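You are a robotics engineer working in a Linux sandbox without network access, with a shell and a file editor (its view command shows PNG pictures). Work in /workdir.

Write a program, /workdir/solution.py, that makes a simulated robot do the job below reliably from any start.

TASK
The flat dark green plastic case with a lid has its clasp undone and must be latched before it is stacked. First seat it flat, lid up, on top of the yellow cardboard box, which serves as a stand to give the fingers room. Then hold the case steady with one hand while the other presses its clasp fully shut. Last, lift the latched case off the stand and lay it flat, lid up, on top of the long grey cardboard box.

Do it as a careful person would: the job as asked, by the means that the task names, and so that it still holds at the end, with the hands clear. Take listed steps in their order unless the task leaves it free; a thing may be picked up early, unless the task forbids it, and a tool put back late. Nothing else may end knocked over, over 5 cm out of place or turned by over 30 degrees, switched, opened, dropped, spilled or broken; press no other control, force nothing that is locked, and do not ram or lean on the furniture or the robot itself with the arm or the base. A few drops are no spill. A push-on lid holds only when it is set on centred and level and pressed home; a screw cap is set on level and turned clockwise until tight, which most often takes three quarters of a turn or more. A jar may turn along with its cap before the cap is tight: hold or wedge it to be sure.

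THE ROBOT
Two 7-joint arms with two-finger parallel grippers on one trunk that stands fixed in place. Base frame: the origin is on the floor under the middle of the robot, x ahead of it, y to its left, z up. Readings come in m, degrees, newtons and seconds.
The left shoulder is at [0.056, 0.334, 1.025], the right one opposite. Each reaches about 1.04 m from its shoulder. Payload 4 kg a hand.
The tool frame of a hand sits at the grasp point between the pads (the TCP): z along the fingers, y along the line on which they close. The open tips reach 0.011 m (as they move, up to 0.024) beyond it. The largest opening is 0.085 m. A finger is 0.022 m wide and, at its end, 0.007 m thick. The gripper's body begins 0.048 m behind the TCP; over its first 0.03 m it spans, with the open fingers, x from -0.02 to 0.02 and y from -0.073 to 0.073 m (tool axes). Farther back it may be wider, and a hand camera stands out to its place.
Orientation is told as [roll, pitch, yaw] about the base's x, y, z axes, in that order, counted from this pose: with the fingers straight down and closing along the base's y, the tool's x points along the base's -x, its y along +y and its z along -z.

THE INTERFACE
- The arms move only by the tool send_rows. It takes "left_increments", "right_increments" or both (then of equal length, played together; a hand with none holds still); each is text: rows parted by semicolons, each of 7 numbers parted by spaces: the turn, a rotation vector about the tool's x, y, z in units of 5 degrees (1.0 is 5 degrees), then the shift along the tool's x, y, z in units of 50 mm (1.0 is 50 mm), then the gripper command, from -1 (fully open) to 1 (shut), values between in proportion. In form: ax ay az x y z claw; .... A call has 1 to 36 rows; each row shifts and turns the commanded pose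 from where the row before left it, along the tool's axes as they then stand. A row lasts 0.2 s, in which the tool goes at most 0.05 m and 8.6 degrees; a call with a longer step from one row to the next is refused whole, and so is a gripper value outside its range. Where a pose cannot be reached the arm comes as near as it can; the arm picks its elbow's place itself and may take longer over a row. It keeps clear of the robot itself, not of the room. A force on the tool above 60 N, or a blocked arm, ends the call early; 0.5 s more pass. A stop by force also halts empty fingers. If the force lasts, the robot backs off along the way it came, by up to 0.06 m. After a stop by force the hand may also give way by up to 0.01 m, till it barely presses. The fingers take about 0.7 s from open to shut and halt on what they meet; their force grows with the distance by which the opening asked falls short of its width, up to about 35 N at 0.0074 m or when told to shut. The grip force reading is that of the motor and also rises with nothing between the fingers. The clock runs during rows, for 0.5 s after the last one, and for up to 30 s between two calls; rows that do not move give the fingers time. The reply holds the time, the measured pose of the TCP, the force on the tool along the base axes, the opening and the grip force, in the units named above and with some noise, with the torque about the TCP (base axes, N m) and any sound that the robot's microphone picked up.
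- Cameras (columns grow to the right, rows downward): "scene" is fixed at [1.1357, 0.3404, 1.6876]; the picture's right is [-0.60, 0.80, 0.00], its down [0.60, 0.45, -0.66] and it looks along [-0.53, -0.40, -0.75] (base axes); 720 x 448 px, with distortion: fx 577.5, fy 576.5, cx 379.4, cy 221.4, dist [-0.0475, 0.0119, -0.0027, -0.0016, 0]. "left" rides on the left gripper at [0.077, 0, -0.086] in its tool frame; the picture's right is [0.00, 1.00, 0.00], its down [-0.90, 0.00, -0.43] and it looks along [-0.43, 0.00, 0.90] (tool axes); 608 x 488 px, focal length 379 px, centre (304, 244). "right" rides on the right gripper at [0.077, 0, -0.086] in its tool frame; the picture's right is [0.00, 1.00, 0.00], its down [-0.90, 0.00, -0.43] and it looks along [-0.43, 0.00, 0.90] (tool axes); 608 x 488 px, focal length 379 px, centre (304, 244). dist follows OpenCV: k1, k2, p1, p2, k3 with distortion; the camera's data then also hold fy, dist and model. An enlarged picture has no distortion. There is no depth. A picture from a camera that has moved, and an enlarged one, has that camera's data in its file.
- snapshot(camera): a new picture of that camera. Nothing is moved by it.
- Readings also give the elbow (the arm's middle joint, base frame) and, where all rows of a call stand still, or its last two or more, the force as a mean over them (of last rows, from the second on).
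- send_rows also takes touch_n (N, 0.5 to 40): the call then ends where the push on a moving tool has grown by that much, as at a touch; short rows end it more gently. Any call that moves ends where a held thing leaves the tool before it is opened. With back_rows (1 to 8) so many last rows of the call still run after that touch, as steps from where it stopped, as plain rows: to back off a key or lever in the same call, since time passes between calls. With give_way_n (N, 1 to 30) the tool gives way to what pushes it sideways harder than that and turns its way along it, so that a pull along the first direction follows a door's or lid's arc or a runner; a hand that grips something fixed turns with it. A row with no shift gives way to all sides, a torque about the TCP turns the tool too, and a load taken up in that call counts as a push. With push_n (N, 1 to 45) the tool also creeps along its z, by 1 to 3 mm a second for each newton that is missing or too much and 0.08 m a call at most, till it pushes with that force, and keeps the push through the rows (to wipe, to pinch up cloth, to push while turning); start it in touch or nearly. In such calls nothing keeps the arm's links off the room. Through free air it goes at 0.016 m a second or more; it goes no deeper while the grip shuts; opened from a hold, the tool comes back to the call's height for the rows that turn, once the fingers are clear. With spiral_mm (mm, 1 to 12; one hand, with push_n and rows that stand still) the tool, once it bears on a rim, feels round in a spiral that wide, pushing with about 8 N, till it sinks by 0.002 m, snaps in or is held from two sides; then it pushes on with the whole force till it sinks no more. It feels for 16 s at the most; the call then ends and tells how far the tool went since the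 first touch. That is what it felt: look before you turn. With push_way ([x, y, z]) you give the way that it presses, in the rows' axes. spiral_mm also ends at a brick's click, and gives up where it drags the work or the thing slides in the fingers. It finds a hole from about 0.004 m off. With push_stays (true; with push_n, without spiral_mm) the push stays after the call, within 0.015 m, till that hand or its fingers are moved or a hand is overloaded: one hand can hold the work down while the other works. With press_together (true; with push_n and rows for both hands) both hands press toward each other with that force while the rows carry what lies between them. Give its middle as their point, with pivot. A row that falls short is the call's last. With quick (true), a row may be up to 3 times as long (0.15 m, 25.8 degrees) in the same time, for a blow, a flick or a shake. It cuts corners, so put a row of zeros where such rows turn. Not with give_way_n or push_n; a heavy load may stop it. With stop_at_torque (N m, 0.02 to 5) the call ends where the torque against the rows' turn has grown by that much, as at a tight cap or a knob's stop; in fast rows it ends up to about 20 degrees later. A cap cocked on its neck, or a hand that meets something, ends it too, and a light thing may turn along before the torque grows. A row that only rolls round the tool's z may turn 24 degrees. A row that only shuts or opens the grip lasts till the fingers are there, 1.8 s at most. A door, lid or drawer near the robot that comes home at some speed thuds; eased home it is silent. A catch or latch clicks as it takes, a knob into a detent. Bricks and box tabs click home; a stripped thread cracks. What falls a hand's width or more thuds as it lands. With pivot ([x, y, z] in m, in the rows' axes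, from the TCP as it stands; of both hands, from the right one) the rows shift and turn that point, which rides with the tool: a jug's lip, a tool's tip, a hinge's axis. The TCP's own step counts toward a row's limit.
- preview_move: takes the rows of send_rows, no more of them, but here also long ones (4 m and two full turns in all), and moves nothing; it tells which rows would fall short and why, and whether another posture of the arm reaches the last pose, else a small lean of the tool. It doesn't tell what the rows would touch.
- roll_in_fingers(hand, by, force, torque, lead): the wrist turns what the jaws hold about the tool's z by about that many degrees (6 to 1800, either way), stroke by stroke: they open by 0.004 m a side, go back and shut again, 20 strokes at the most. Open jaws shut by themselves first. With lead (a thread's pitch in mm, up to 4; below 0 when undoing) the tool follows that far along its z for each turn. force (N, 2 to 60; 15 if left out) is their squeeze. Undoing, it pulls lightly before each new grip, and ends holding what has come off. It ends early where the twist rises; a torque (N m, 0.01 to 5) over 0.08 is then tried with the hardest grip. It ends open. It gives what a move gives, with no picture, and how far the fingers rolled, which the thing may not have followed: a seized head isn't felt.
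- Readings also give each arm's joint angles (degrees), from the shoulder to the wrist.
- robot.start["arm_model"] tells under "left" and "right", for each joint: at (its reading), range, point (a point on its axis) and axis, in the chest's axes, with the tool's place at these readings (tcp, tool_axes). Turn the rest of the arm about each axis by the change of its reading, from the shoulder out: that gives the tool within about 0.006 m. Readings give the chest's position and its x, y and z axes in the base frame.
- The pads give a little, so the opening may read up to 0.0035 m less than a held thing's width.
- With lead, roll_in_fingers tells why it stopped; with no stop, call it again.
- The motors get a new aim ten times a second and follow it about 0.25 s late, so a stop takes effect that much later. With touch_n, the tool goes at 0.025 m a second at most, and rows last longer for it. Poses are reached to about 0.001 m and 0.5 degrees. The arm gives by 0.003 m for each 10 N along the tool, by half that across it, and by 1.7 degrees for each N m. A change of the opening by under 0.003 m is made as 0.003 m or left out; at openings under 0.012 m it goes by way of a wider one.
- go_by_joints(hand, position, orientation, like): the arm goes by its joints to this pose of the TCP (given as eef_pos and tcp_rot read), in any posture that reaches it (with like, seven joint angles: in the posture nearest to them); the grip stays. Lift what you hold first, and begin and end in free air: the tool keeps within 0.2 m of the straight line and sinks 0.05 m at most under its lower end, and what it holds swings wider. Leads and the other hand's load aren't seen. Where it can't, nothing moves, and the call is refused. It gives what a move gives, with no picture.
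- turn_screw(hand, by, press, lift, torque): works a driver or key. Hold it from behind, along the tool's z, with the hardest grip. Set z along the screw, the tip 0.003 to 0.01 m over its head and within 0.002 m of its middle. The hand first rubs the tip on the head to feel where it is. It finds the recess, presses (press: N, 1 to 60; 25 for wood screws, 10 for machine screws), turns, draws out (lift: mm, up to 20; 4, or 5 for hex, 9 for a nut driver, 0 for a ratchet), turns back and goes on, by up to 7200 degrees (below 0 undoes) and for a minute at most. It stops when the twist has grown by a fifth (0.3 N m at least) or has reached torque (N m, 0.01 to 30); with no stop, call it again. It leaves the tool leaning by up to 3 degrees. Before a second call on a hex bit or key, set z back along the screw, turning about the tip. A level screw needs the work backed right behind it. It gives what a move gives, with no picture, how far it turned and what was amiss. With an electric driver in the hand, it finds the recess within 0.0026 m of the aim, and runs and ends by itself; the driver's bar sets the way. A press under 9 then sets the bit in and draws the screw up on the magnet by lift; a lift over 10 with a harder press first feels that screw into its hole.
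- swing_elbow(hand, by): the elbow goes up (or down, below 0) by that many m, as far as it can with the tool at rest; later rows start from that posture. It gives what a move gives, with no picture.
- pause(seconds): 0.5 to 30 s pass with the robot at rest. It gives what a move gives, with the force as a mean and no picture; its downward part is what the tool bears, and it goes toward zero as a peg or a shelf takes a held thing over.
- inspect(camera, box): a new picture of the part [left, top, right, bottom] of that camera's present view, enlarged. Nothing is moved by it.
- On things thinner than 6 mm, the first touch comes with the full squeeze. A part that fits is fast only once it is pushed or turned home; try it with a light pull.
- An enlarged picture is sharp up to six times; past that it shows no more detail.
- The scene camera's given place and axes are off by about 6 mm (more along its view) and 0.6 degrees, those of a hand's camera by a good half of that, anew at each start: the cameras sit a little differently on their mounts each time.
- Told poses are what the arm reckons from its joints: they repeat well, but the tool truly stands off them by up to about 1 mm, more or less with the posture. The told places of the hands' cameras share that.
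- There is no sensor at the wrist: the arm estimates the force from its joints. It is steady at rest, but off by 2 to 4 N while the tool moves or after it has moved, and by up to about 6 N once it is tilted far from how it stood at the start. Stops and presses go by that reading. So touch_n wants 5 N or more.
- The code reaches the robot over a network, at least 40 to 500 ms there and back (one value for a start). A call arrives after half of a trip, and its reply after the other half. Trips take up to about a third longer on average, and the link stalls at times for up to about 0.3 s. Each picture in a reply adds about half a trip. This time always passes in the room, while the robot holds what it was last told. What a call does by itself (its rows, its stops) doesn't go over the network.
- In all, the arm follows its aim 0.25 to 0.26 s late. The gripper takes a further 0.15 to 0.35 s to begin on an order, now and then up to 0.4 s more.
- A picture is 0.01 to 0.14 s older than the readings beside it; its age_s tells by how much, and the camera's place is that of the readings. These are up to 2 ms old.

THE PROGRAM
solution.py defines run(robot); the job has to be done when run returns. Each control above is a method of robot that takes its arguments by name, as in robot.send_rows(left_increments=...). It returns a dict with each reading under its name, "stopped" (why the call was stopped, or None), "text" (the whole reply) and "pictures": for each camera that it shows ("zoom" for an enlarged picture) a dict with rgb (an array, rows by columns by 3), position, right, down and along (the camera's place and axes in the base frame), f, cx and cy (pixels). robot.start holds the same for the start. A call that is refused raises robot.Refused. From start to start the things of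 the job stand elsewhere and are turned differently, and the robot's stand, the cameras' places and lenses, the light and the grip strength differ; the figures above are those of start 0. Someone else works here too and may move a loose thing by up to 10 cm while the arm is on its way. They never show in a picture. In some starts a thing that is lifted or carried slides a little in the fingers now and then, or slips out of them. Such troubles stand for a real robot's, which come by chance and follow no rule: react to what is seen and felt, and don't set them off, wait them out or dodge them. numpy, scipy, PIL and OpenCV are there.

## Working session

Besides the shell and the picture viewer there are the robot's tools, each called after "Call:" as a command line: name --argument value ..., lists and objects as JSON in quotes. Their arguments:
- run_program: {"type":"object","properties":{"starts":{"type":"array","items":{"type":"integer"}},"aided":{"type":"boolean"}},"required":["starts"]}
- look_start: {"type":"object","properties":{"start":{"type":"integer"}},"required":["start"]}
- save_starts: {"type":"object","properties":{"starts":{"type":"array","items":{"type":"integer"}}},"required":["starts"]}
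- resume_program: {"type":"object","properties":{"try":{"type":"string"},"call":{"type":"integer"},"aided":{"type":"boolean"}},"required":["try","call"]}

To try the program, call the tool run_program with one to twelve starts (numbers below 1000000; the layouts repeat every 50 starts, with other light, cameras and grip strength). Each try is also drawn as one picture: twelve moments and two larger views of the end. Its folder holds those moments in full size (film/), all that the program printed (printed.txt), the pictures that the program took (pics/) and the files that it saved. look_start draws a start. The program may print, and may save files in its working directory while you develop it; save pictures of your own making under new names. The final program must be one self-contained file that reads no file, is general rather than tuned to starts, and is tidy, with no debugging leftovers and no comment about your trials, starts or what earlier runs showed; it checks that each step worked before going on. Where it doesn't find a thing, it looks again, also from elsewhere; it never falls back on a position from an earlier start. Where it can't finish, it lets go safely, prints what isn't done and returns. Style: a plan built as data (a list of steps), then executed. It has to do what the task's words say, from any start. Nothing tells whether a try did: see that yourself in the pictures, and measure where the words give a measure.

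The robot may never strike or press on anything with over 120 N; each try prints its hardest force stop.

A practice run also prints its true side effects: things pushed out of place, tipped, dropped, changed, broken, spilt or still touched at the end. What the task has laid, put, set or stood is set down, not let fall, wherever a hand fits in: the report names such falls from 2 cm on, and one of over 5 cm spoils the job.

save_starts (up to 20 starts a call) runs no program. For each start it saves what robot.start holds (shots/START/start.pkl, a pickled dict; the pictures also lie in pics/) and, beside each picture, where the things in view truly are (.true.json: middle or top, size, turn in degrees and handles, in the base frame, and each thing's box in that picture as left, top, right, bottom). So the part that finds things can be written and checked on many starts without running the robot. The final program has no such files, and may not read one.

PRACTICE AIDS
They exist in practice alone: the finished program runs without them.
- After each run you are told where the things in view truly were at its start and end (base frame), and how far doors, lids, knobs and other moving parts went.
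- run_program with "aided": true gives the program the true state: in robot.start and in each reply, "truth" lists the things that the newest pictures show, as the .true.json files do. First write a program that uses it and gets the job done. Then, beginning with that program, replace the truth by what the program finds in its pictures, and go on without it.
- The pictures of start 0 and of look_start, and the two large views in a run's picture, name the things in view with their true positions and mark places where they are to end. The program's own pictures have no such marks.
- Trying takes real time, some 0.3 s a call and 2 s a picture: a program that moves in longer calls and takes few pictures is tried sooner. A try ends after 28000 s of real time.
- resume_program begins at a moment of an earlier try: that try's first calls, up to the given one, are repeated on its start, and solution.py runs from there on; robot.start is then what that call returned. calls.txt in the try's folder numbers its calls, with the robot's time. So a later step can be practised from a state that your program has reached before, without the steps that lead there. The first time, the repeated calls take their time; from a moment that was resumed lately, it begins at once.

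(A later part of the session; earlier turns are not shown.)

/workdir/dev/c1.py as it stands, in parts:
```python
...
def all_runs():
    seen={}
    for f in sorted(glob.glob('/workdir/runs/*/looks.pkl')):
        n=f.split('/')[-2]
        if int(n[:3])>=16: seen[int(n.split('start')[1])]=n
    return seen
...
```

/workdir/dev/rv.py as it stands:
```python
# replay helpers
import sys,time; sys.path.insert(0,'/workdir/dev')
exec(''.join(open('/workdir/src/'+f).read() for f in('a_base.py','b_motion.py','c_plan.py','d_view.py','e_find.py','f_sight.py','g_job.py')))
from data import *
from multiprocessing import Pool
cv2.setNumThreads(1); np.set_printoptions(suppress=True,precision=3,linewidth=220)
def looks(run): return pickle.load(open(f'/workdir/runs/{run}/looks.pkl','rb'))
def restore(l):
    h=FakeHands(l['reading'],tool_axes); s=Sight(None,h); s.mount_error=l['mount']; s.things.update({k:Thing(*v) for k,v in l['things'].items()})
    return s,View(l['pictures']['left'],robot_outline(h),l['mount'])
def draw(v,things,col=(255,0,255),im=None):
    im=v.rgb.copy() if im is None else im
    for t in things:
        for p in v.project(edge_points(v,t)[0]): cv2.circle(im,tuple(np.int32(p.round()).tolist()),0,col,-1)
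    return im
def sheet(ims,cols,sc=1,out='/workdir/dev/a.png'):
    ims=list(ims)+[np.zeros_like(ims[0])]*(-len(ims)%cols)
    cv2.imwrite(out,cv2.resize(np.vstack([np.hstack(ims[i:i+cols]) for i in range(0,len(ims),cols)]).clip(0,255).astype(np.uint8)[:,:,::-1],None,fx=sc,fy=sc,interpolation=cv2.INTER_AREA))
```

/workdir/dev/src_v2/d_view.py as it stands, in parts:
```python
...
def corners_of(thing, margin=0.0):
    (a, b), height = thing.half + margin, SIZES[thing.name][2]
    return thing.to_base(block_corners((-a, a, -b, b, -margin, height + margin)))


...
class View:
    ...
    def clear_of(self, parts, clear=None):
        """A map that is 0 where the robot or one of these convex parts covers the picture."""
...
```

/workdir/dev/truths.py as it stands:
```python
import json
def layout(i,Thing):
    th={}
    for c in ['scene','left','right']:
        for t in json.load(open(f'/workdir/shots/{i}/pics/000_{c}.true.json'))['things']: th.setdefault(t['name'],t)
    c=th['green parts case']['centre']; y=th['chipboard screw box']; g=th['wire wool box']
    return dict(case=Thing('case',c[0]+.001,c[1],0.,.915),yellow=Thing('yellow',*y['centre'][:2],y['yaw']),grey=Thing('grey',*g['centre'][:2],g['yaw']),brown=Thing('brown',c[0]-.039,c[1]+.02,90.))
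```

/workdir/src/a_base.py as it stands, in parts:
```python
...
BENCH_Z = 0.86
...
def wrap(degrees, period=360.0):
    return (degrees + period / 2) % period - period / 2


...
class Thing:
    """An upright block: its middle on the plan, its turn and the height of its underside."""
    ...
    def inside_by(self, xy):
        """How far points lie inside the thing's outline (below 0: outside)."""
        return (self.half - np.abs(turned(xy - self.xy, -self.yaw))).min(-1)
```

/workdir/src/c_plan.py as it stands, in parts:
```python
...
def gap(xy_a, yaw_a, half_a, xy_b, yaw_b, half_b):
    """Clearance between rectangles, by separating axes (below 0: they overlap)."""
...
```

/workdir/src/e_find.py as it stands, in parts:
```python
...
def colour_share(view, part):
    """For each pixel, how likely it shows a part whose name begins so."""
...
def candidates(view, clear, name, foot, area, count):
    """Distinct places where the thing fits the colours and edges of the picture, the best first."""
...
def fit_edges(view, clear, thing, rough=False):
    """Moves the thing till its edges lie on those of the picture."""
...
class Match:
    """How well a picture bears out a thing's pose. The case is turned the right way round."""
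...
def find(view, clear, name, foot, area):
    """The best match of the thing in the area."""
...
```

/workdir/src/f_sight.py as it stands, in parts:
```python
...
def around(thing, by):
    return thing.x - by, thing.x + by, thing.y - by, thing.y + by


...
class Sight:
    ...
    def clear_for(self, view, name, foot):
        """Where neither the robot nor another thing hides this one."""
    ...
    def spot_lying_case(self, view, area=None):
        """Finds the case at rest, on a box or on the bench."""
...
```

Call:
run_program --starts '[152,155,160,164,168,177]' --aided true

```text
start 152: the program ran to its end; ended at 107 s after 47 calls; force stops 0; side effects: none; picture: runs/033_start152/film.png
truly, at the start (base frame, m): green parts case middle [0.719, 0.165, 0.93], turned -90.0 degrees; chipboard screw box middle [0.696, -0.075, 0.89], turned -129.0 degrees; green case clasp middle [0.655, 0.165, 0.949], turned to 70.0 degrees (shut 0.0, open 80.0); wire wool box middle [0.709, -0.409, 0.891], turned -115.0 degrees; green case lid middle [0.72, 0.165, 0.95], turned to -0.0 degrees (shut 0.0, open 170.0); coach bolt box middle [0.68, 0.185, 0.887], turned -90.0 degrees
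truly, at the end (base frame, m): green parts case middle [0.705, 0.059, 0.933], turned -111.0 degrees; chipboard screw box middle [0.696, -0.075, 0.89], turned -129.0 degrees; green case clasp middle [0.646, 0.083, 0.952], turned to 70.0 degrees (shut 0.0, open 80.0); wire wool box middle [0.709, -0.409, 0.891], turned -115.0 degrees; coach bolt box middle [0.68, 0.185, 0.887], turned -90.0 degrees; green case lid middle [0.707, 0.06, 0.953], turned to -0.0 degrees (shut 0.0, open 170.0); wire brush middle [0.856, 0.27, 0.88], turned -88.0 degrees; cross screwdriver middle [0.875, -0.38, 0.875], turned 98.0 degrees; hammer middle [0.898, -0.09, 0.876], turned -93.0 degrees; bracket bolt middle [0.957, 0.152, 0.882], turned to 0.0 degrees (shut 0.0, open 200.0)
truly, parts that move: green case clasp turns from 0 (shut) to 80 (open) degrees: 70 at the start, 70 to 70 on the way, 70 at the end; green case lid turns from 0 (shut) to 170 (open) degrees: -0 at the start, -0 to -0 on the way, -0 at the end; bracket bolt turns from 0 (shut) to 200 (open) degrees: 0 at the start, 0 to 0 on the way, 0 at the end; left workbench drawer slides from 0 (shut) to 544 (open) mm: 0 at the start, 0 to 0 on the way, 0 at the end; started nail slides from 0 (shut) to 24 (open) mm: 0 at the start, 0 to 0 on the way, 0 at the end; ultrasonic bath power button slides from 0 (shut) to 2 (open) mm: -0 at the start, -0 to -0 on the way, -0 at the end; ultrasonic bath timer knob turns from 0 (shut) to 270 (open) degrees: 0 at the start, 0 to 0 on the way, 0 at the end; started screw turns from 0 (shut) to 1656 (open) degrees: 0 at the start, 0 to 0 on the way, 0 at the end
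FAULT drop at [0.706 0.059] -21 0.924 t 79.2
mount n14 [ 1.1 -5.7 -6.4]; g[-32 -72  15] c0.9; rest0.5
14 views cpu 16 {'case': (0.9, 0.4), 'yellow': (1.4, 0.5), 'grey': (0.6, 0.5), 'brown': (0.8, 0.2)}

start 155: the program ran to its end; ended at 107 s after 47 calls; force stops 0; side effects: none; picture: runs/033_start155/film.png
truly, at the start (base frame, m): green parts case middle [0.719, 0.265, 0.93], turned -90.0 degrees; chipboard screw box middle [0.709, -0.058, 0.89], turned 4.0 degrees; green case clasp middle [0.655, 0.265, 0.949], turned to 70.0 degrees (shut 0.0, open 80.0); wire wool box middle [0.7, -0.212, 0.891], turned 0.0 degrees
truly, at the end (base frame, m): green parts case middle [0.736, 0.124, 0.875], turned -124.0 degrees; chipboard screw box middle [0.709, -0.058, 0.89], turned 4.0 degrees; green case clasp middle [0.684, 0.16, 0.894], turned to 69.6 degrees (shut 0.0, open 80.0); wire wool box middle [0.7, -0.212, 0.891], turned 0.0 degrees; coach bolt box middle [0.68, 0.285, 0.887], turned -90.0 degrees; wire brush middle [0.856, 0.37, 0.88], turned -88.0 degrees; green case lid middle [0.737, 0.123, 0.895], turned to -0.0 degrees (shut 0.0, open 170.0); big nut middle [0.65, 0.58, 0.864], turned -50.0 degrees; big nut middle [0.76, 0.585, 0.864], turned -90.0 degrees; big nut middle [0.742, 0.605, 0.864], turned -70.0 degrees; long bolt middle [0.692, 0.631, 0.865], turned 20.0 degrees; cross screwdriver middle [0.875, -0.28, 0.875], turned 98.0 degrees; long bolt middle [0.798, 0.617, 0.865], turned -98.0 degrees; bracket bolt middle [0.957, 0.252, 0.882], turned to 0.0 degrees (shut 0.0, open 200.0); long bolt middle [0.747, 0.668, 0.865], turned -138.0 degrees
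truly, parts that move: green case clasp turns from 0 (shut) to 80 (open) degrees: 70 at the start, 69.6 to 70 on the way, 69.6 at the end; green case lid turns from 0 (shut) to 170 (open) degrees: -0 at the start, -0 to -0 on the way, -0 at the end; bracket bolt turns from 0 (shut) to 200 (open) degrees: 0 at the start, 0 to 0 on the way, 0 at the end; started nail slides from 0 (shut) to 24 (open) mm: 0 at the start, 0 to 0 on the way, 0 at the end; left workbench drawer slides from 0 (shut) to 544 (open) mm: 0 at the start, 0 to 0 on the way, 0 at the end; ultrasonic bath power button slides from 0 (shut) to 2 (open) mm: -0 at the start, -0 to -0 on the way, -0 at the end; started screw turns from 0 (shut) to 1656 (open) degrees: 0 at the start, 0 to 0 on the way, 0 at the end
FAULT drop at [0.716 0.149] -33 0.924 t 81.4
mount n15 [ 0.7 -1.7  0.5]; g[-28 -75  45] c1.9; rest1.5
14 views cpu 16 {'case': (1.4, 0.4), 'yellow': (1.0, 0.5), 'grey': (1.3, 0.7), 'brown': (0.8, 0.3)}

start 160: the program ran to its end; ended at 100 s after 46 calls; force stops 0; side effects: green case doesn't lie flat; picture: runs/033_start160/film.png
truly, at the start (base frame, m): green parts case middle [0.769, 0.215, 0.93], turned -90.0 degrees; chipboard screw box middle [0.695, -0.082, 0.89], turned 40.0 degrees; green case clasp middle [0.705, 0.215, 0.949], turned to 70.0 degrees (shut 0.0, open 80.0); wire wool box middle [0.73, -0.413, 0.891], turned 32.0 degrees; green case lid middle [0.77, 0.215, 0.95], turned to -0.0 degrees (shut 0.0, open 170.0); coach bolt box middle [0.73, 0.235, 0.887], turned -90.0 degrees
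truly, at the end (base frame, m): green parts case middle [0.721, 0.062, 0.908], turned -100.0 degrees; chipboard screw box middle [0.695, -0.082, 0.89], turned 40.0 degrees; green case clasp middle [0.66, 0.081, 0.925], turned to 70.0 degrees (shut 0.0, open 80.0); wire wool box middle [0.73, -0.413, 0.891], turned 32.0 degrees; coach bolt box middle [0.73, 0.235, 0.887], turned -90.0 degrees; green case lid middle [0.723, 0.07, 0.926], turned to -0.0 degrees (shut 0.0, open 170.0); wire brush middle [0.906, 0.32, 0.88], turned -88.0 degrees; big nut middle [0.7, 0.53, 0.864], turned -50.0 degrees; big nut middle [0.81, 0.535, 0.864], turned -90.0 degrees; big nut middle [0.792, 0.555, 0.864], turned -70.0 degrees; long bolt middle [0.741, 0.581, 0.865], turned 20.0 degrees
truly, parts that move: green case clasp turns from 0 (shut) to 80 (open) degrees: 70 at the start, 70 to 70 on the way, 70 at the end; green case lid turns from 0 (shut) to 170 (open) degrees: -0 at the start, -0 to -0 on the way, -0 at the end; bracket bolt turns from 0 (shut) to 200 (open) degrees: 0 at the start, 0 to 0 on the way, 0 at the end; started nail slides from 0 (shut) to 24 (open) mm: 0 at the start, 0 to 0 on the way, 0 at the end; left workbench drawer slides from 0 (shut) to 544 (open) mm: 0 at the start, 0 to 0 on the way, 0 at the end; started screw turns from 0 (shut) to 1656 (open) degrees: 0 at the start, 0 to 0 on the way, 0 at the end; right workbench drawer slides from 0 (shut) to 544 (open) mm: 0 at the start, 0 to 0 on the way, 0 at the end
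FAULT drop at [0.728 0.058] -15 0.924 t 73.8
TILT 95.8 24
mount n15 [ 1.4 -2.1 10.7]; g[-32 -69  15] c0.8; rest0.7
14 views cpu 15 {'case': (1.0, 0.2), 'yellow': (0.9, 1.0), 'grey': (0.6, 0.7), 'brown': (1.5, 0.4)}

start 164: the program ran to its end; ended at 95 s after 46 calls; force stops 0; side effects: green case doesn't lie flat; picture: runs/033_start164/film.png
truly, at the start (base frame, m): green parts case middle [0.769, 0.265, 0.93], turned -90.0 degrees; chipboard screw box middle [0.71, 0.05, 0.89], turned 160.0 degrees; green case clasp middle [0.705, 0.265, 0.949], turned to 70.0 degrees (shut 0.0, open 80.0); wire wool box middle [0.707, -0.199, 0.891], turned 137.0 degrees; coach bolt box middle [0.73, 0.285, 0.887], turned -90.0 degrees; green case lid middle [0.77, 0.265, 0.95], turned to -0.0 degrees (shut 0.0, open 170.0)
truly, at the end (base frame, m): green parts case middle [0.729, 0.191, 0.917], turned -122.0 degrees; chipboard screw box middle [0.71, 0.05, 0.89], turned 160.0 degrees; green case clasp middle [0.674, 0.211, 0.948], turned to 70.0 degrees (shut 0.0, open 80.0); wire wool box middle [0.707, -0.199, 0.891], turned 137.0 degrees; coach bolt box middle [0.73, 0.285, 0.887], turned -90.0 degrees; green case lid middle [0.73, 0.181, 0.935], turned to -0.0 degrees (shut 0.0, open 170.0); wire brush middle [0.906, 0.37, 0.88], turned -88.0 degrees; cross screwdriver middle [0.925, -0.28, 0.875], turned 98.0 degrees
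truly, parts that move: green case clasp turns from 0 (shut) to 80 (open) degrees: 70 at the start, 70 to 70 on the way, 70 at the end; green case lid turns from 0 (shut) to 170 (open) degrees: -0 at the start, -0 to -0 on the way, -0 at the end; bracket bolt turns from 0 (shut) to 200 (open) degrees: 0 at the start, 0 to 0 on the way, 0 at the end; started nail slides from 0 (shut) to 24 (open) mm: 0 at the start, 0 to 0 on the way, 0 at the end; left workbench drawer slides from 0 (shut) to 544 (open) mm: 0 at the start, 0 to 0 on the way, 0 at the end; ultrasonic bath power button slides from 0 (shut) to 2 (open) mm: -0 at the start, -0 to -0 on the way, -0 at the end; ultrasonic bath timer knob turns from 0 (shut) to 270 (open) degrees: 0 at the start, 0 to 0 on the way, 0 at the end; started screw turns from 0 (shut) to 1656 (open) degrees: 0 at the start, 0 to 0 on the way, 0 at the end
FAULT drop at [0.741 0.186] -17 0.925 t 71.7
TILT 91.6 26
mount n15 [ 1.6 -1.   6.5]; g[-32 -72   8] c1.2; rest0.5
14 views cpu 11 {'case': (1.7, 1.0), 'yellow': (0.7, 0.5), 'grey': (2.2, 0.5), 'brown': (1.2, 0.6)}

start 168: the program ran to its end; ended at 103 s after 46 calls; force stops 0; side effects: none; picture: runs/033_start168/film.png
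truly, at the start (base frame, m): green parts case middle [0.719, 0.215, 0.93], turned -90.0 degrees; chipboard screw box middle [0.711, -0.031, 0.89], turned -125.0 degrees; green case clasp middle [0.655, 0.215, 0.949], turned to 70.0 degrees (shut 0.0, open 80.0); wire wool box middle [0.725, -0.38, 0.891], turned -103.0 degrees; green case lid middle [0.72, 0.215, 0.95], turned to -0.0 degrees (shut 0.0, open 170.0); coach bolt box middle [0.68, 0.235, 0.887], turned -90.0 degrees
truly, at the end (base frame, m): green parts case middle [0.714, 0.12, 0.933], turned -109.0 degrees; chipboard screw box middle [0.711, -0.031, 0.89], turned -125.0 degrees; green case clasp middle [0.654, 0.141, 0.952], turned to 70.0 degrees (shut 0.0, open 80.0); wire wool box middle [0.725, -0.38, 0.891], turned -103.0 degrees; coach bolt box middle [0.68, 0.235, 0.887], turned -90.0 degrees; green case lid middle [0.715, 0.12, 0.953], turned to -0.0 degrees (shut 0.0, open 170.0); wire brush middle [0.856, 0.32, 0.88], turned -88.0 degrees; big nut middle [0.65, 0.53, 0.864], turned -50.0 degrees; big nut middle [0.76, 0.535, 0.864], turned -90.0 degrees; big nut middle [0.742, 0.555, 0.864], turned -70.0 degrees; long bolt middle [0.692, 0.581, 0.865], turned 20.0 degrees; long bolt middle [0.798, 0.567, 0.865], turned -98.0 degrees; cross screwdriver middle [0.875, -0.33, 0.875], turned 98.0 degrees; long bolt middle [0.747, 0.618, 0.865], turned -138.0 degrees; bracket bolt middle [0.957, 0.202, 0.882], turned to 0.0 degrees (shut 0.0, open 200.0); long bolt middle [0.832, 0.598, 0.865], turned -76.0 degrees
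truly, parts that move: green case clasp turns from 0 (shut) to 80 (open) degrees: 70 at the start, 70 to 70 on the way, 70 at the end; green case lid turns from 0 (shut) to 170 (open) degrees: -0 at the start, -0 to -0 on the way, -0 at the end; bracket bolt turns from 0 (shut) to 200 (open) degrees: 0 at the start, 0 to 0 on the way, 0 at the end; left workbench drawer slides from 0 (shut) to 544 (open) mm: 0 at the start, 0 to 0 on the way, 0 at the end; ultrasonic bath power button slides from 0 (shut) to 2 (open) mm: -0 at the start, -0 to -0 on the way, -0 at the end; started nail slides from 0 (shut) to 24 (open) mm: 0 at the start, 0 to 0 on the way, 0 at the end; started screw turns from 0 (shut) to 1656 (open) degrees: 0 at the start, 0 to 0 on the way, 0 at the end
FAULT drop at [0.714 0.119] -18 0.924 t 77.3
mount n15 [ 0.1 -0.2 -7.8]; g[-32 -72  15] c0.9; rest0.5
14 views cpu 16 {'case': (1.0, 0.3), 'yellow': (1.6, 1.2), 'grey': (0.4, 1.1), 'brown': (0.7, 0.6)}

start 177: the program ran to its end; ended at 107 s after 47 calls; force stops 0; side effects: none; picture: runs/033_start177/film.png
truly, at the start (base frame, m): green parts case middle [0.719, 0.165, 0.93], turned -90.0 degrees; chipboard screw box middle [0.734, -0.185, 0.89], turned -174.0 degrees; green case clasp middle [0.655, 0.165, 0.949], turned to 70.0 degrees (shut 0.0, open 80.0); wire wool box middle [0.678, -0.493, 0.891], turned -10.0 degrees; green case lid middle [0.72, 0.165, 0.95], turned to -0.0 degrees (shut 0.0, open 170.0); coach bolt box middle [0.68, 0.185, 0.887], turned -90.0 degrees
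truly, at the end (base frame, m): green parts case middle [0.757, 0.035, 0.875], turned -117.0 degrees; chipboard screw box middle [0.734, -0.185, 0.89], turned -174.0 degrees; green case clasp middle [0.7, 0.063, 0.894], turned to 69.6 degrees (shut 0.0, open 80.0); wire wool box middle [0.678, -0.493, 0.891], turned -10.0 degrees; coach bolt box middle [0.68, 0.185, 0.887], turned -90.0 degrees; wire brush middle [0.856, 0.27, 0.88], turned -88.0 degrees; green case lid middle [0.758, 0.034, 0.895], turned to -0.0 degrees (shut 0.0, open 170.0); cross screwdriver middle [0.875, -0.38, 0.875], turned 98.0 degrees; bracket bolt middle [0.957, 0.152, 0.882], turned to 0.0 degrees (shut 0.0, open 200.0); hammer middle [0.898, -0.09, 0.876], turned -93.0 degrees
truly, parts that move: green case clasp turns from 0 (shut) to 80 (open) degrees: 70 at the start, 69.6 to 70 on the way, 69.6 at the end; green case lid turns from 0 (shut) to 170 (open) degrees: -0 at the start, -0 to -0 on the way, -0 at the end; bracket bolt turns from 0 (shut) to 200 (open) degrees: 0 at the start, 0 to 0 on the way, 0 at the end; left workbench drawer slides from 0 (shut) to 544 (open) mm: 0 at the start, 0 to 0 on the way, 0 at the end; started screw turns from 0 (shut) to 1656 (open) degrees: 0 at the start, 0 to 0 on the way, 0 at the end; ultrasonic bath power button slides from 0 (shut) to 2 (open) mm: -0 at the start, -0 to -0 on the way, -0 at the end; ultrasonic bath timer knob turns from 0 (shut) to 270 (open) degrees: 0 at the start, 0 to 0 on the way, 0 at the end; started nail slides from 0 (shut) to 24 (open) mm: 0 at the start, 0 to 0 on the way, 0 at the end
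FAULT drop at [0.719 0.049] -16 0.925 t 81.1
mount n15 [ 1.  -6.3  3.2]; g[-32 -69  15] c0.8; rest0.6
14 views cpu 19 {'case': (1.2, 0.6), 'yellow': (0.5, 0.6), 'grey': (2.1, 0.4), 'brown': (1.1, 0.4)}
```

```bash
cd /workdir && cat > dev/c9.py <<'E'
exec(open('dev/rv.py').read())
ims=[]
for run in sys.argv[1:]:
    L=looks(run)
    for l in L[-3:]:
        s,v=restore(l); T=[t for t in l['truth'] if t['name']=='green parts case'][0]
        k=s.things['case']; r=s.spot_lying_case(v); s.things['case']=k
        out=[]
        for foot in (BENCH_Z+.03,):
            c=candidates(v,v.clear,'case',foot,around(k,.16),1)[0]; m=Match(v,v.clear,c)
            within=(1 - v.clear_of([corners_of(c, -0.003)], np.ones_like(v.clear))) * v.clear
            out.append((c.xy,c.yaw,(colour_share(v,'case') * within).sum() / (within.sum() + 20)))
        print(run,r,T['centre'],wrap(T['yaw']+90),T['tilt'],out)
        ims.append(draw(v,[c]))
sheet(ims[:6],3,1)
E
python dev/c9.py 033_start160 033_start164 033_start152 033_start168 033_start155
```

```text
033_start160 True [0.721, 0.062, 0.908] -10.0 24 [(array([0.72 , 0.062]), np.float64(0.0), np.float32(0.9521403))]
033_start160 True [0.721, 0.062, 0.908] -10.0 24 [(array([0.72 , 0.062]), np.float64(0.0), np.float32(0.95071936))]
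033_start160 True [0.721, 0.062, 0.908] -10.0 24 [(array([0.72 , 0.054]), np.float64(0.0), np.float32(0.9257179))]
033_start164 False [0.729, 0.191, 0.917] -32.0 26 [(array([0.733, 0.194]), np.float64(-48.0), np.float32(0.8483753))]
033_start164 True [0.729, 0.191, 0.917] -32.0 26 [(array([0.729, 0.19 ]), np.float64(-42.0), np.float32(0.9044724))]
033_start164 True [0.729, 0.191, 0.917] -32.0 26 [(array([0.733, 0.194]), np.float64(-51.0), np.float32(0.7877411))]
033_start152 True [0.705, 0.059, 0.933] -21.0 2 [(array([0.714, 0.043]), np.float64(-21.0), np.float32(0.97654015))]
033_start152 True [0.705, 0.059, 0.933] -21.0 2 [(array([0.718, 0.055]), np.float64(-21.0), np.float32(0.971494))]
033_start152 True [0.705, 0.059, 0.933] -21.0 2 [(array([0.714, 0.035]), np.float64(-21.0), np.float32(0.98370486))]
033_start168 True [0.714, 0.12, 0.933] -19.0 2 [(array([0.722, 0.103]), np.float64(-18.0), np.float32(0.98325676))]
033_start168 True [0.714, 0.12, 0.933] -19.0 2 [(array([0.726, 0.115]), np.float64(-18.0), np.float32(0.98190844))]
033_start168 True [0.714, 0.12, 0.933] -19.0 2 [(array([0.722, 0.095]), np.float64(-18.0), np.float32(0.9865547))]
033_start155 True [0.736, 0.124, 0.875] -34.0 0 [(array([0.716, 0.137]), np.float64(-33.0), np.float32(0.8193646))]
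033_start155 True [0.736, 0.124, 0.875] -34.0 0 [(array([0.716, 0.129]), np.float64(-33.0), np.float32(0.83822))]
033_start155 True [0.736, 0.124, 0.875] -34.0 0 [(array([0.716, 0.149]), np.float64(-36.0), np.float32(0.77484125))]
```

View /workdir/dev/a.png

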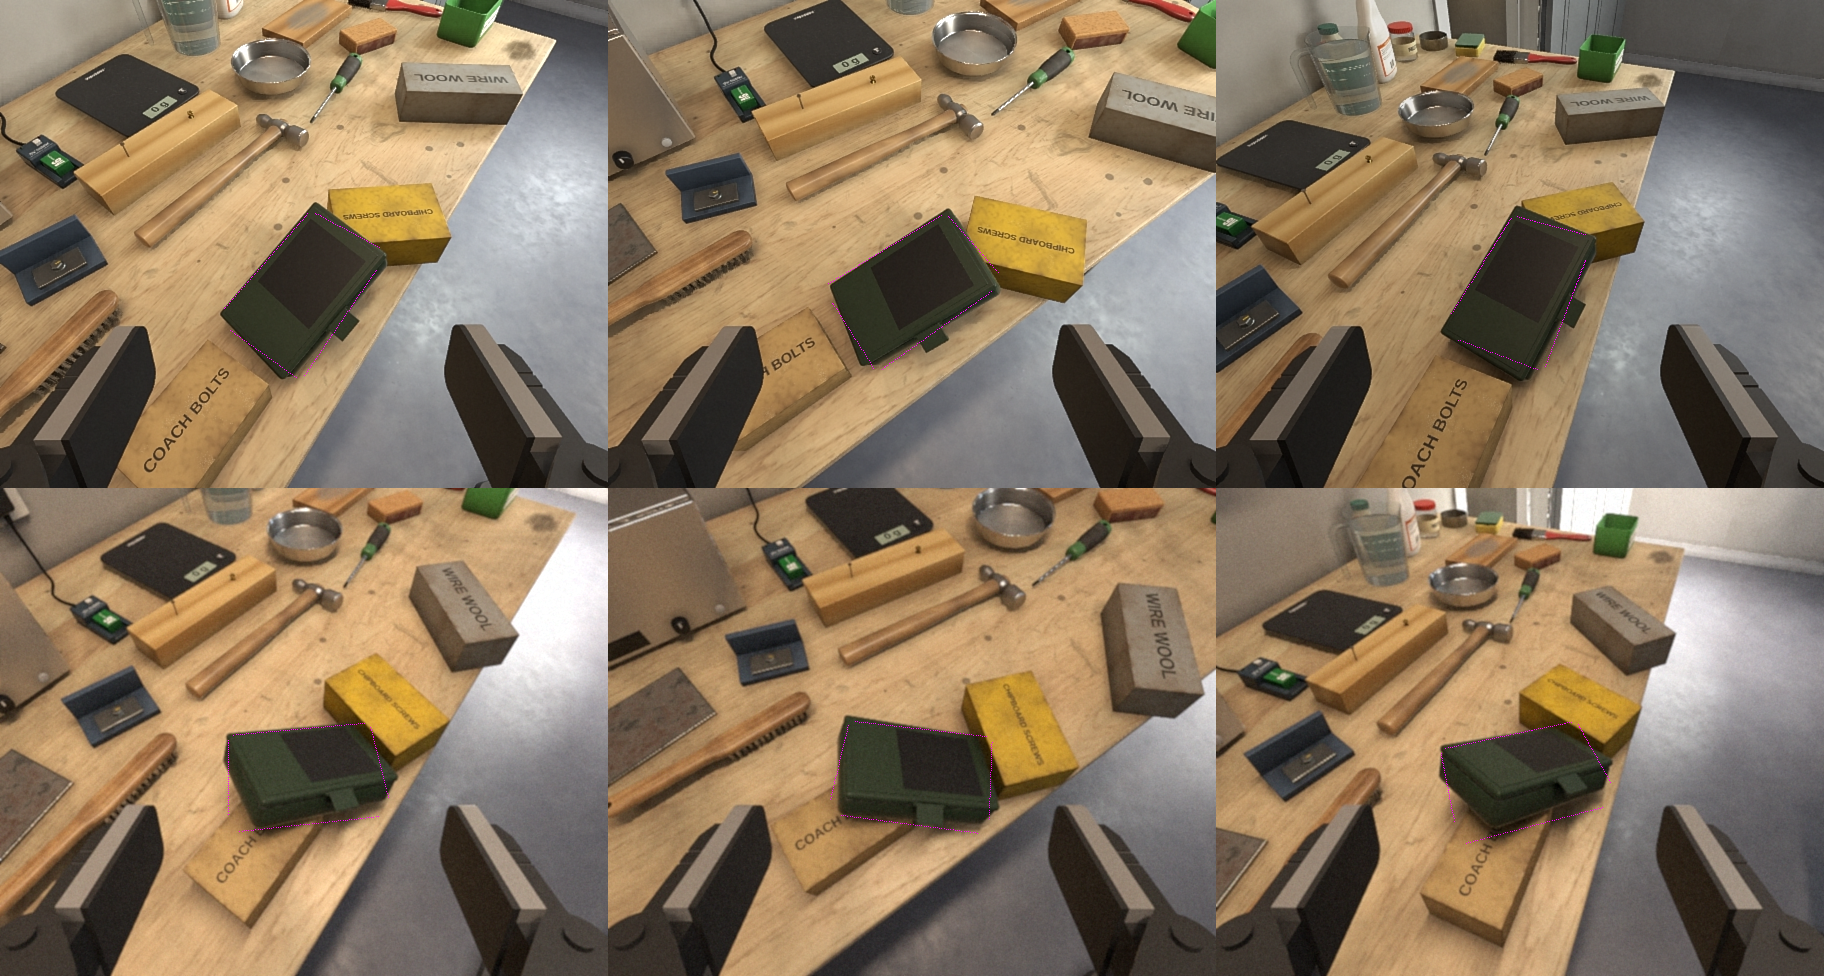

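```bash
cd /workdir && cat > dev/c10.py <<'E'
exec(open('dev/rv.py').read())
for run in sys.argv[1:]:
    L=looks(run)
    for l in L[-3:]:
        s,v=restore(l); T=[t for t in l['truth'] if t['name']=='green parts case'][0]
        k=s.things['case']; out=[]
        for foot in (BENCH_Z,BENCH_Z+.03,BENCH_Z+.0575):
            m=find(v,s.clear_for(v,'case',foot),'case',foot,around(k,.16)); c=m.thing
            out.append('s%.2f a%.2f c%.0f in%.0f gaps%s'%(m.seen,m.agreement,m.colour,1e3*max(b.inside_by(c.xy) for b in s.obstacles),np.round(sorted(1e3*gap(c.xy,c.yaw,c.half,b.xy,b.yaw,b.half) for b in s.obstacles)[:2])))
        print(run[-3:],T['tilt'],T['centre'][2],' | '.join(out))
E
python dev/c10.py 033_start160 033_start164 033_start152 033_start168 033_start155 033_start177
cat > dev/c11.py <<'E'
exec(open('dev/rv.py').read())
from c1 import all_runs
def f(run):
    L=looks(run); out=[]
    for l,n in zip(L,L[1:]):
        if l['mount'] is None or l['reading']['right_grip_width']<0.05 or 'case' not in n['things']: continue
        s,v=restore(l); c=Thing(*n['things']['case']); cl=s.clear_for(v,'case',c.foot); m=Match(v,cl,fit_edges(v,cl,c))
        if m.seen>.48: out.append((m.agreement,m.seen,run,l['t']))
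    return out
with Pool(2) as p: R=sum(p.map(f,list(all_runs().values())),[])
a=np.array([r[0] for r in R]); print(len(a),np.quantile(a,[0,.01,.05,.1,.25,.5])); print(sorted(R)[:12])
E
python dev/c11.py
```

```text
160 24 0.908 s1.00 a0.81 c1 in-47 gaps[-22.  20.] | s1.00 a0.74 c1 in-49 gaps[-18.  12.] | s1.00 a0.68 c1 in-58 gaps[-11.  10.]
160 24 0.908 s1.00 a0.76 c1 in-48 gaps[-19.  18.] | s1.00 a0.76 c1 in-49 gaps[-20.  18.] | s1.00 a0.66 c1 in-62 gaps[-13.  15.]
160 24 0.908 s1.00 a0.72 c1 in-43 gaps[-37.  39.] | s1.00 a0.73 c1 in-52 gaps[-15.  17.] | s1.00 a0.76 c1 in-60 gaps[-10.   8.]
164 26 0.917 s0.78 a0.69 c1 in-45 gaps[-36. -16.] | s0.79 a0.68 c1 in-26 gaps[-57.  -2.] | s1.00 a0.67 c1 in-15 gaps[-74.   3.]
164 26 0.917 s0.77 a0.71 c1 in-32 gaps[-43.   0.] | s0.78 a0.71 c1 in-26 gaps[-59.  -1.] | s1.00 a0.67 c1 in-21 gaps[-73.  -2.]
164 26 0.917 s0.79 a0.72 c1 in-56 gaps[-28. -24.] | s0.79 a0.61 c1 in-47 gaps[-20.  21.] | s1.00 a0.57 c1 in-41 gaps[-29.  30.]
152 2 0.933 s0.88 a0.97 c1 in-40 gaps[-49. -10.] | s0.88 a0.82 c1 in-30 gaps[-54. -15.] | s1.00 a0.91 c1 in-39 gaps[-38. -37.]
152 2 0.933 s0.94 a0.86 c1 in-31 gaps[-58.  -7.] | s0.88 a0.70 c1 in-55 gaps[-29. -25.] | s1.00 a0.95 c1 in-41 gaps[-38. -37.]
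152 2 0.933 s0.90 a1.00 c1 in-21 gaps[-72.  10.] | s0.87 a0.93 c1 in-38 gaps[-47. -20.] | s1.00 a0.91 c1 in-39 gaps[-38. -36.]
168 2 0.933 s0.88 a1.00 c1 in-51 gaps[-36.  -7.] | s0.87 a0.82 c1 in-45 gaps[-38. -24.] | s1.00 a0.93 c1 in-49 gaps[-44. -21.]
168 2 0.933 s0.93 a0.84 c1 in-43 gaps[-44. -10.] | s0.88 a0.68 c1 in-46 gaps[-26. -12.] | s1.00 a0.93 c1 in-50 gaps[-41. -21.]
168 2 0.933 s0.89 a1.00 c1 in-31 gaps[-59.   2.] | s0.88 a0.94 c1 in-35 gaps[-49. -15.] | s1.00 a0.91 c1 in-51 gaps[-43. -22.]
155 0 0.875 s0.95 a0.95 c1 in-95 gaps[15. 35.] | s0.93 a0.85 c1 in-83 gaps[-8. 48.] | s1.00 a0.57 c1 in-53 gaps[-26.  79.]
155 0 0.875 s0.98 a0.95 c1 in-96 gaps[15. 35.] | s0.95 a0.69 c1 in-80 gaps[-3. 51.] | s1.00 a0.57 c1 in-66 gaps[-19.  66.]
155 0 0.875 s0.92 a0.93 c1 in-96 gaps[16. 35.] | s0.87 a0.65 c1 in-64 gaps[-9. 68.] | s1.00 a0.61 c1 in-58 gaps[-34.  75.]
177 0 0.875 s0.95 a0.95 c1 in-85 gaps[20. 70.] | s0.92 a0.73 c1 in-64 gaps[-1. 92.] | s1.00 a0.66 c1 in-44 gaps[-20. 114.]
177 0 0.875 s0.96 a0.95 c1 in-86 gaps[19. 70.] | s0.93 a0.65 c1 in-70 gaps[-1. 87.] | s1.00 a0.62 c1 in-57 gaps[-16. 101.]
177 0 0.875 s0.91 a0.94 c1 in-86 gaps[20. 69.] | s0.88 a0.66 c1 in-55 gaps[ -6. 101.] | s1.00 a0.61 c1 in-27 gaps[-29. 131.]
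656 [0.195 0.302 0.53  0.915 0.94  0.945]
[(np.float64(0.195), np.float64(1.0), '023_start41022', 140.8), (np.float64(0.2138728323699422), np.float64(0.865), '023_start300014', 139.8), (np.float64(0.25), np.float64(1.0), '032_start157', 205.9), (np.float64(0.255), np.float64(1.0), '023_start300014', 87.0), (np.float64(0.255), np.float64(1.0), '032_start157', 163.1), (np.float64(0.255), np.float64(1.0), '032_start157', 249.4), (np.float64(0.28), np.float64(1.0), '023_start41022', 93.8), (np.float64(0.32), np.float64(1.0), '023_start900018', 97.8), (np.float64(0.365), np.float64(1.0), '032_start157', 210.4), (np.float64(0.365), np.float64(1.0), '032_start157', 253.3), (np.float64(0.37), np.float64(1.0), '023_start70011', 96.8), (np.float64(0.385), np.float64(1.0), '032_start157', 167.7)]
```

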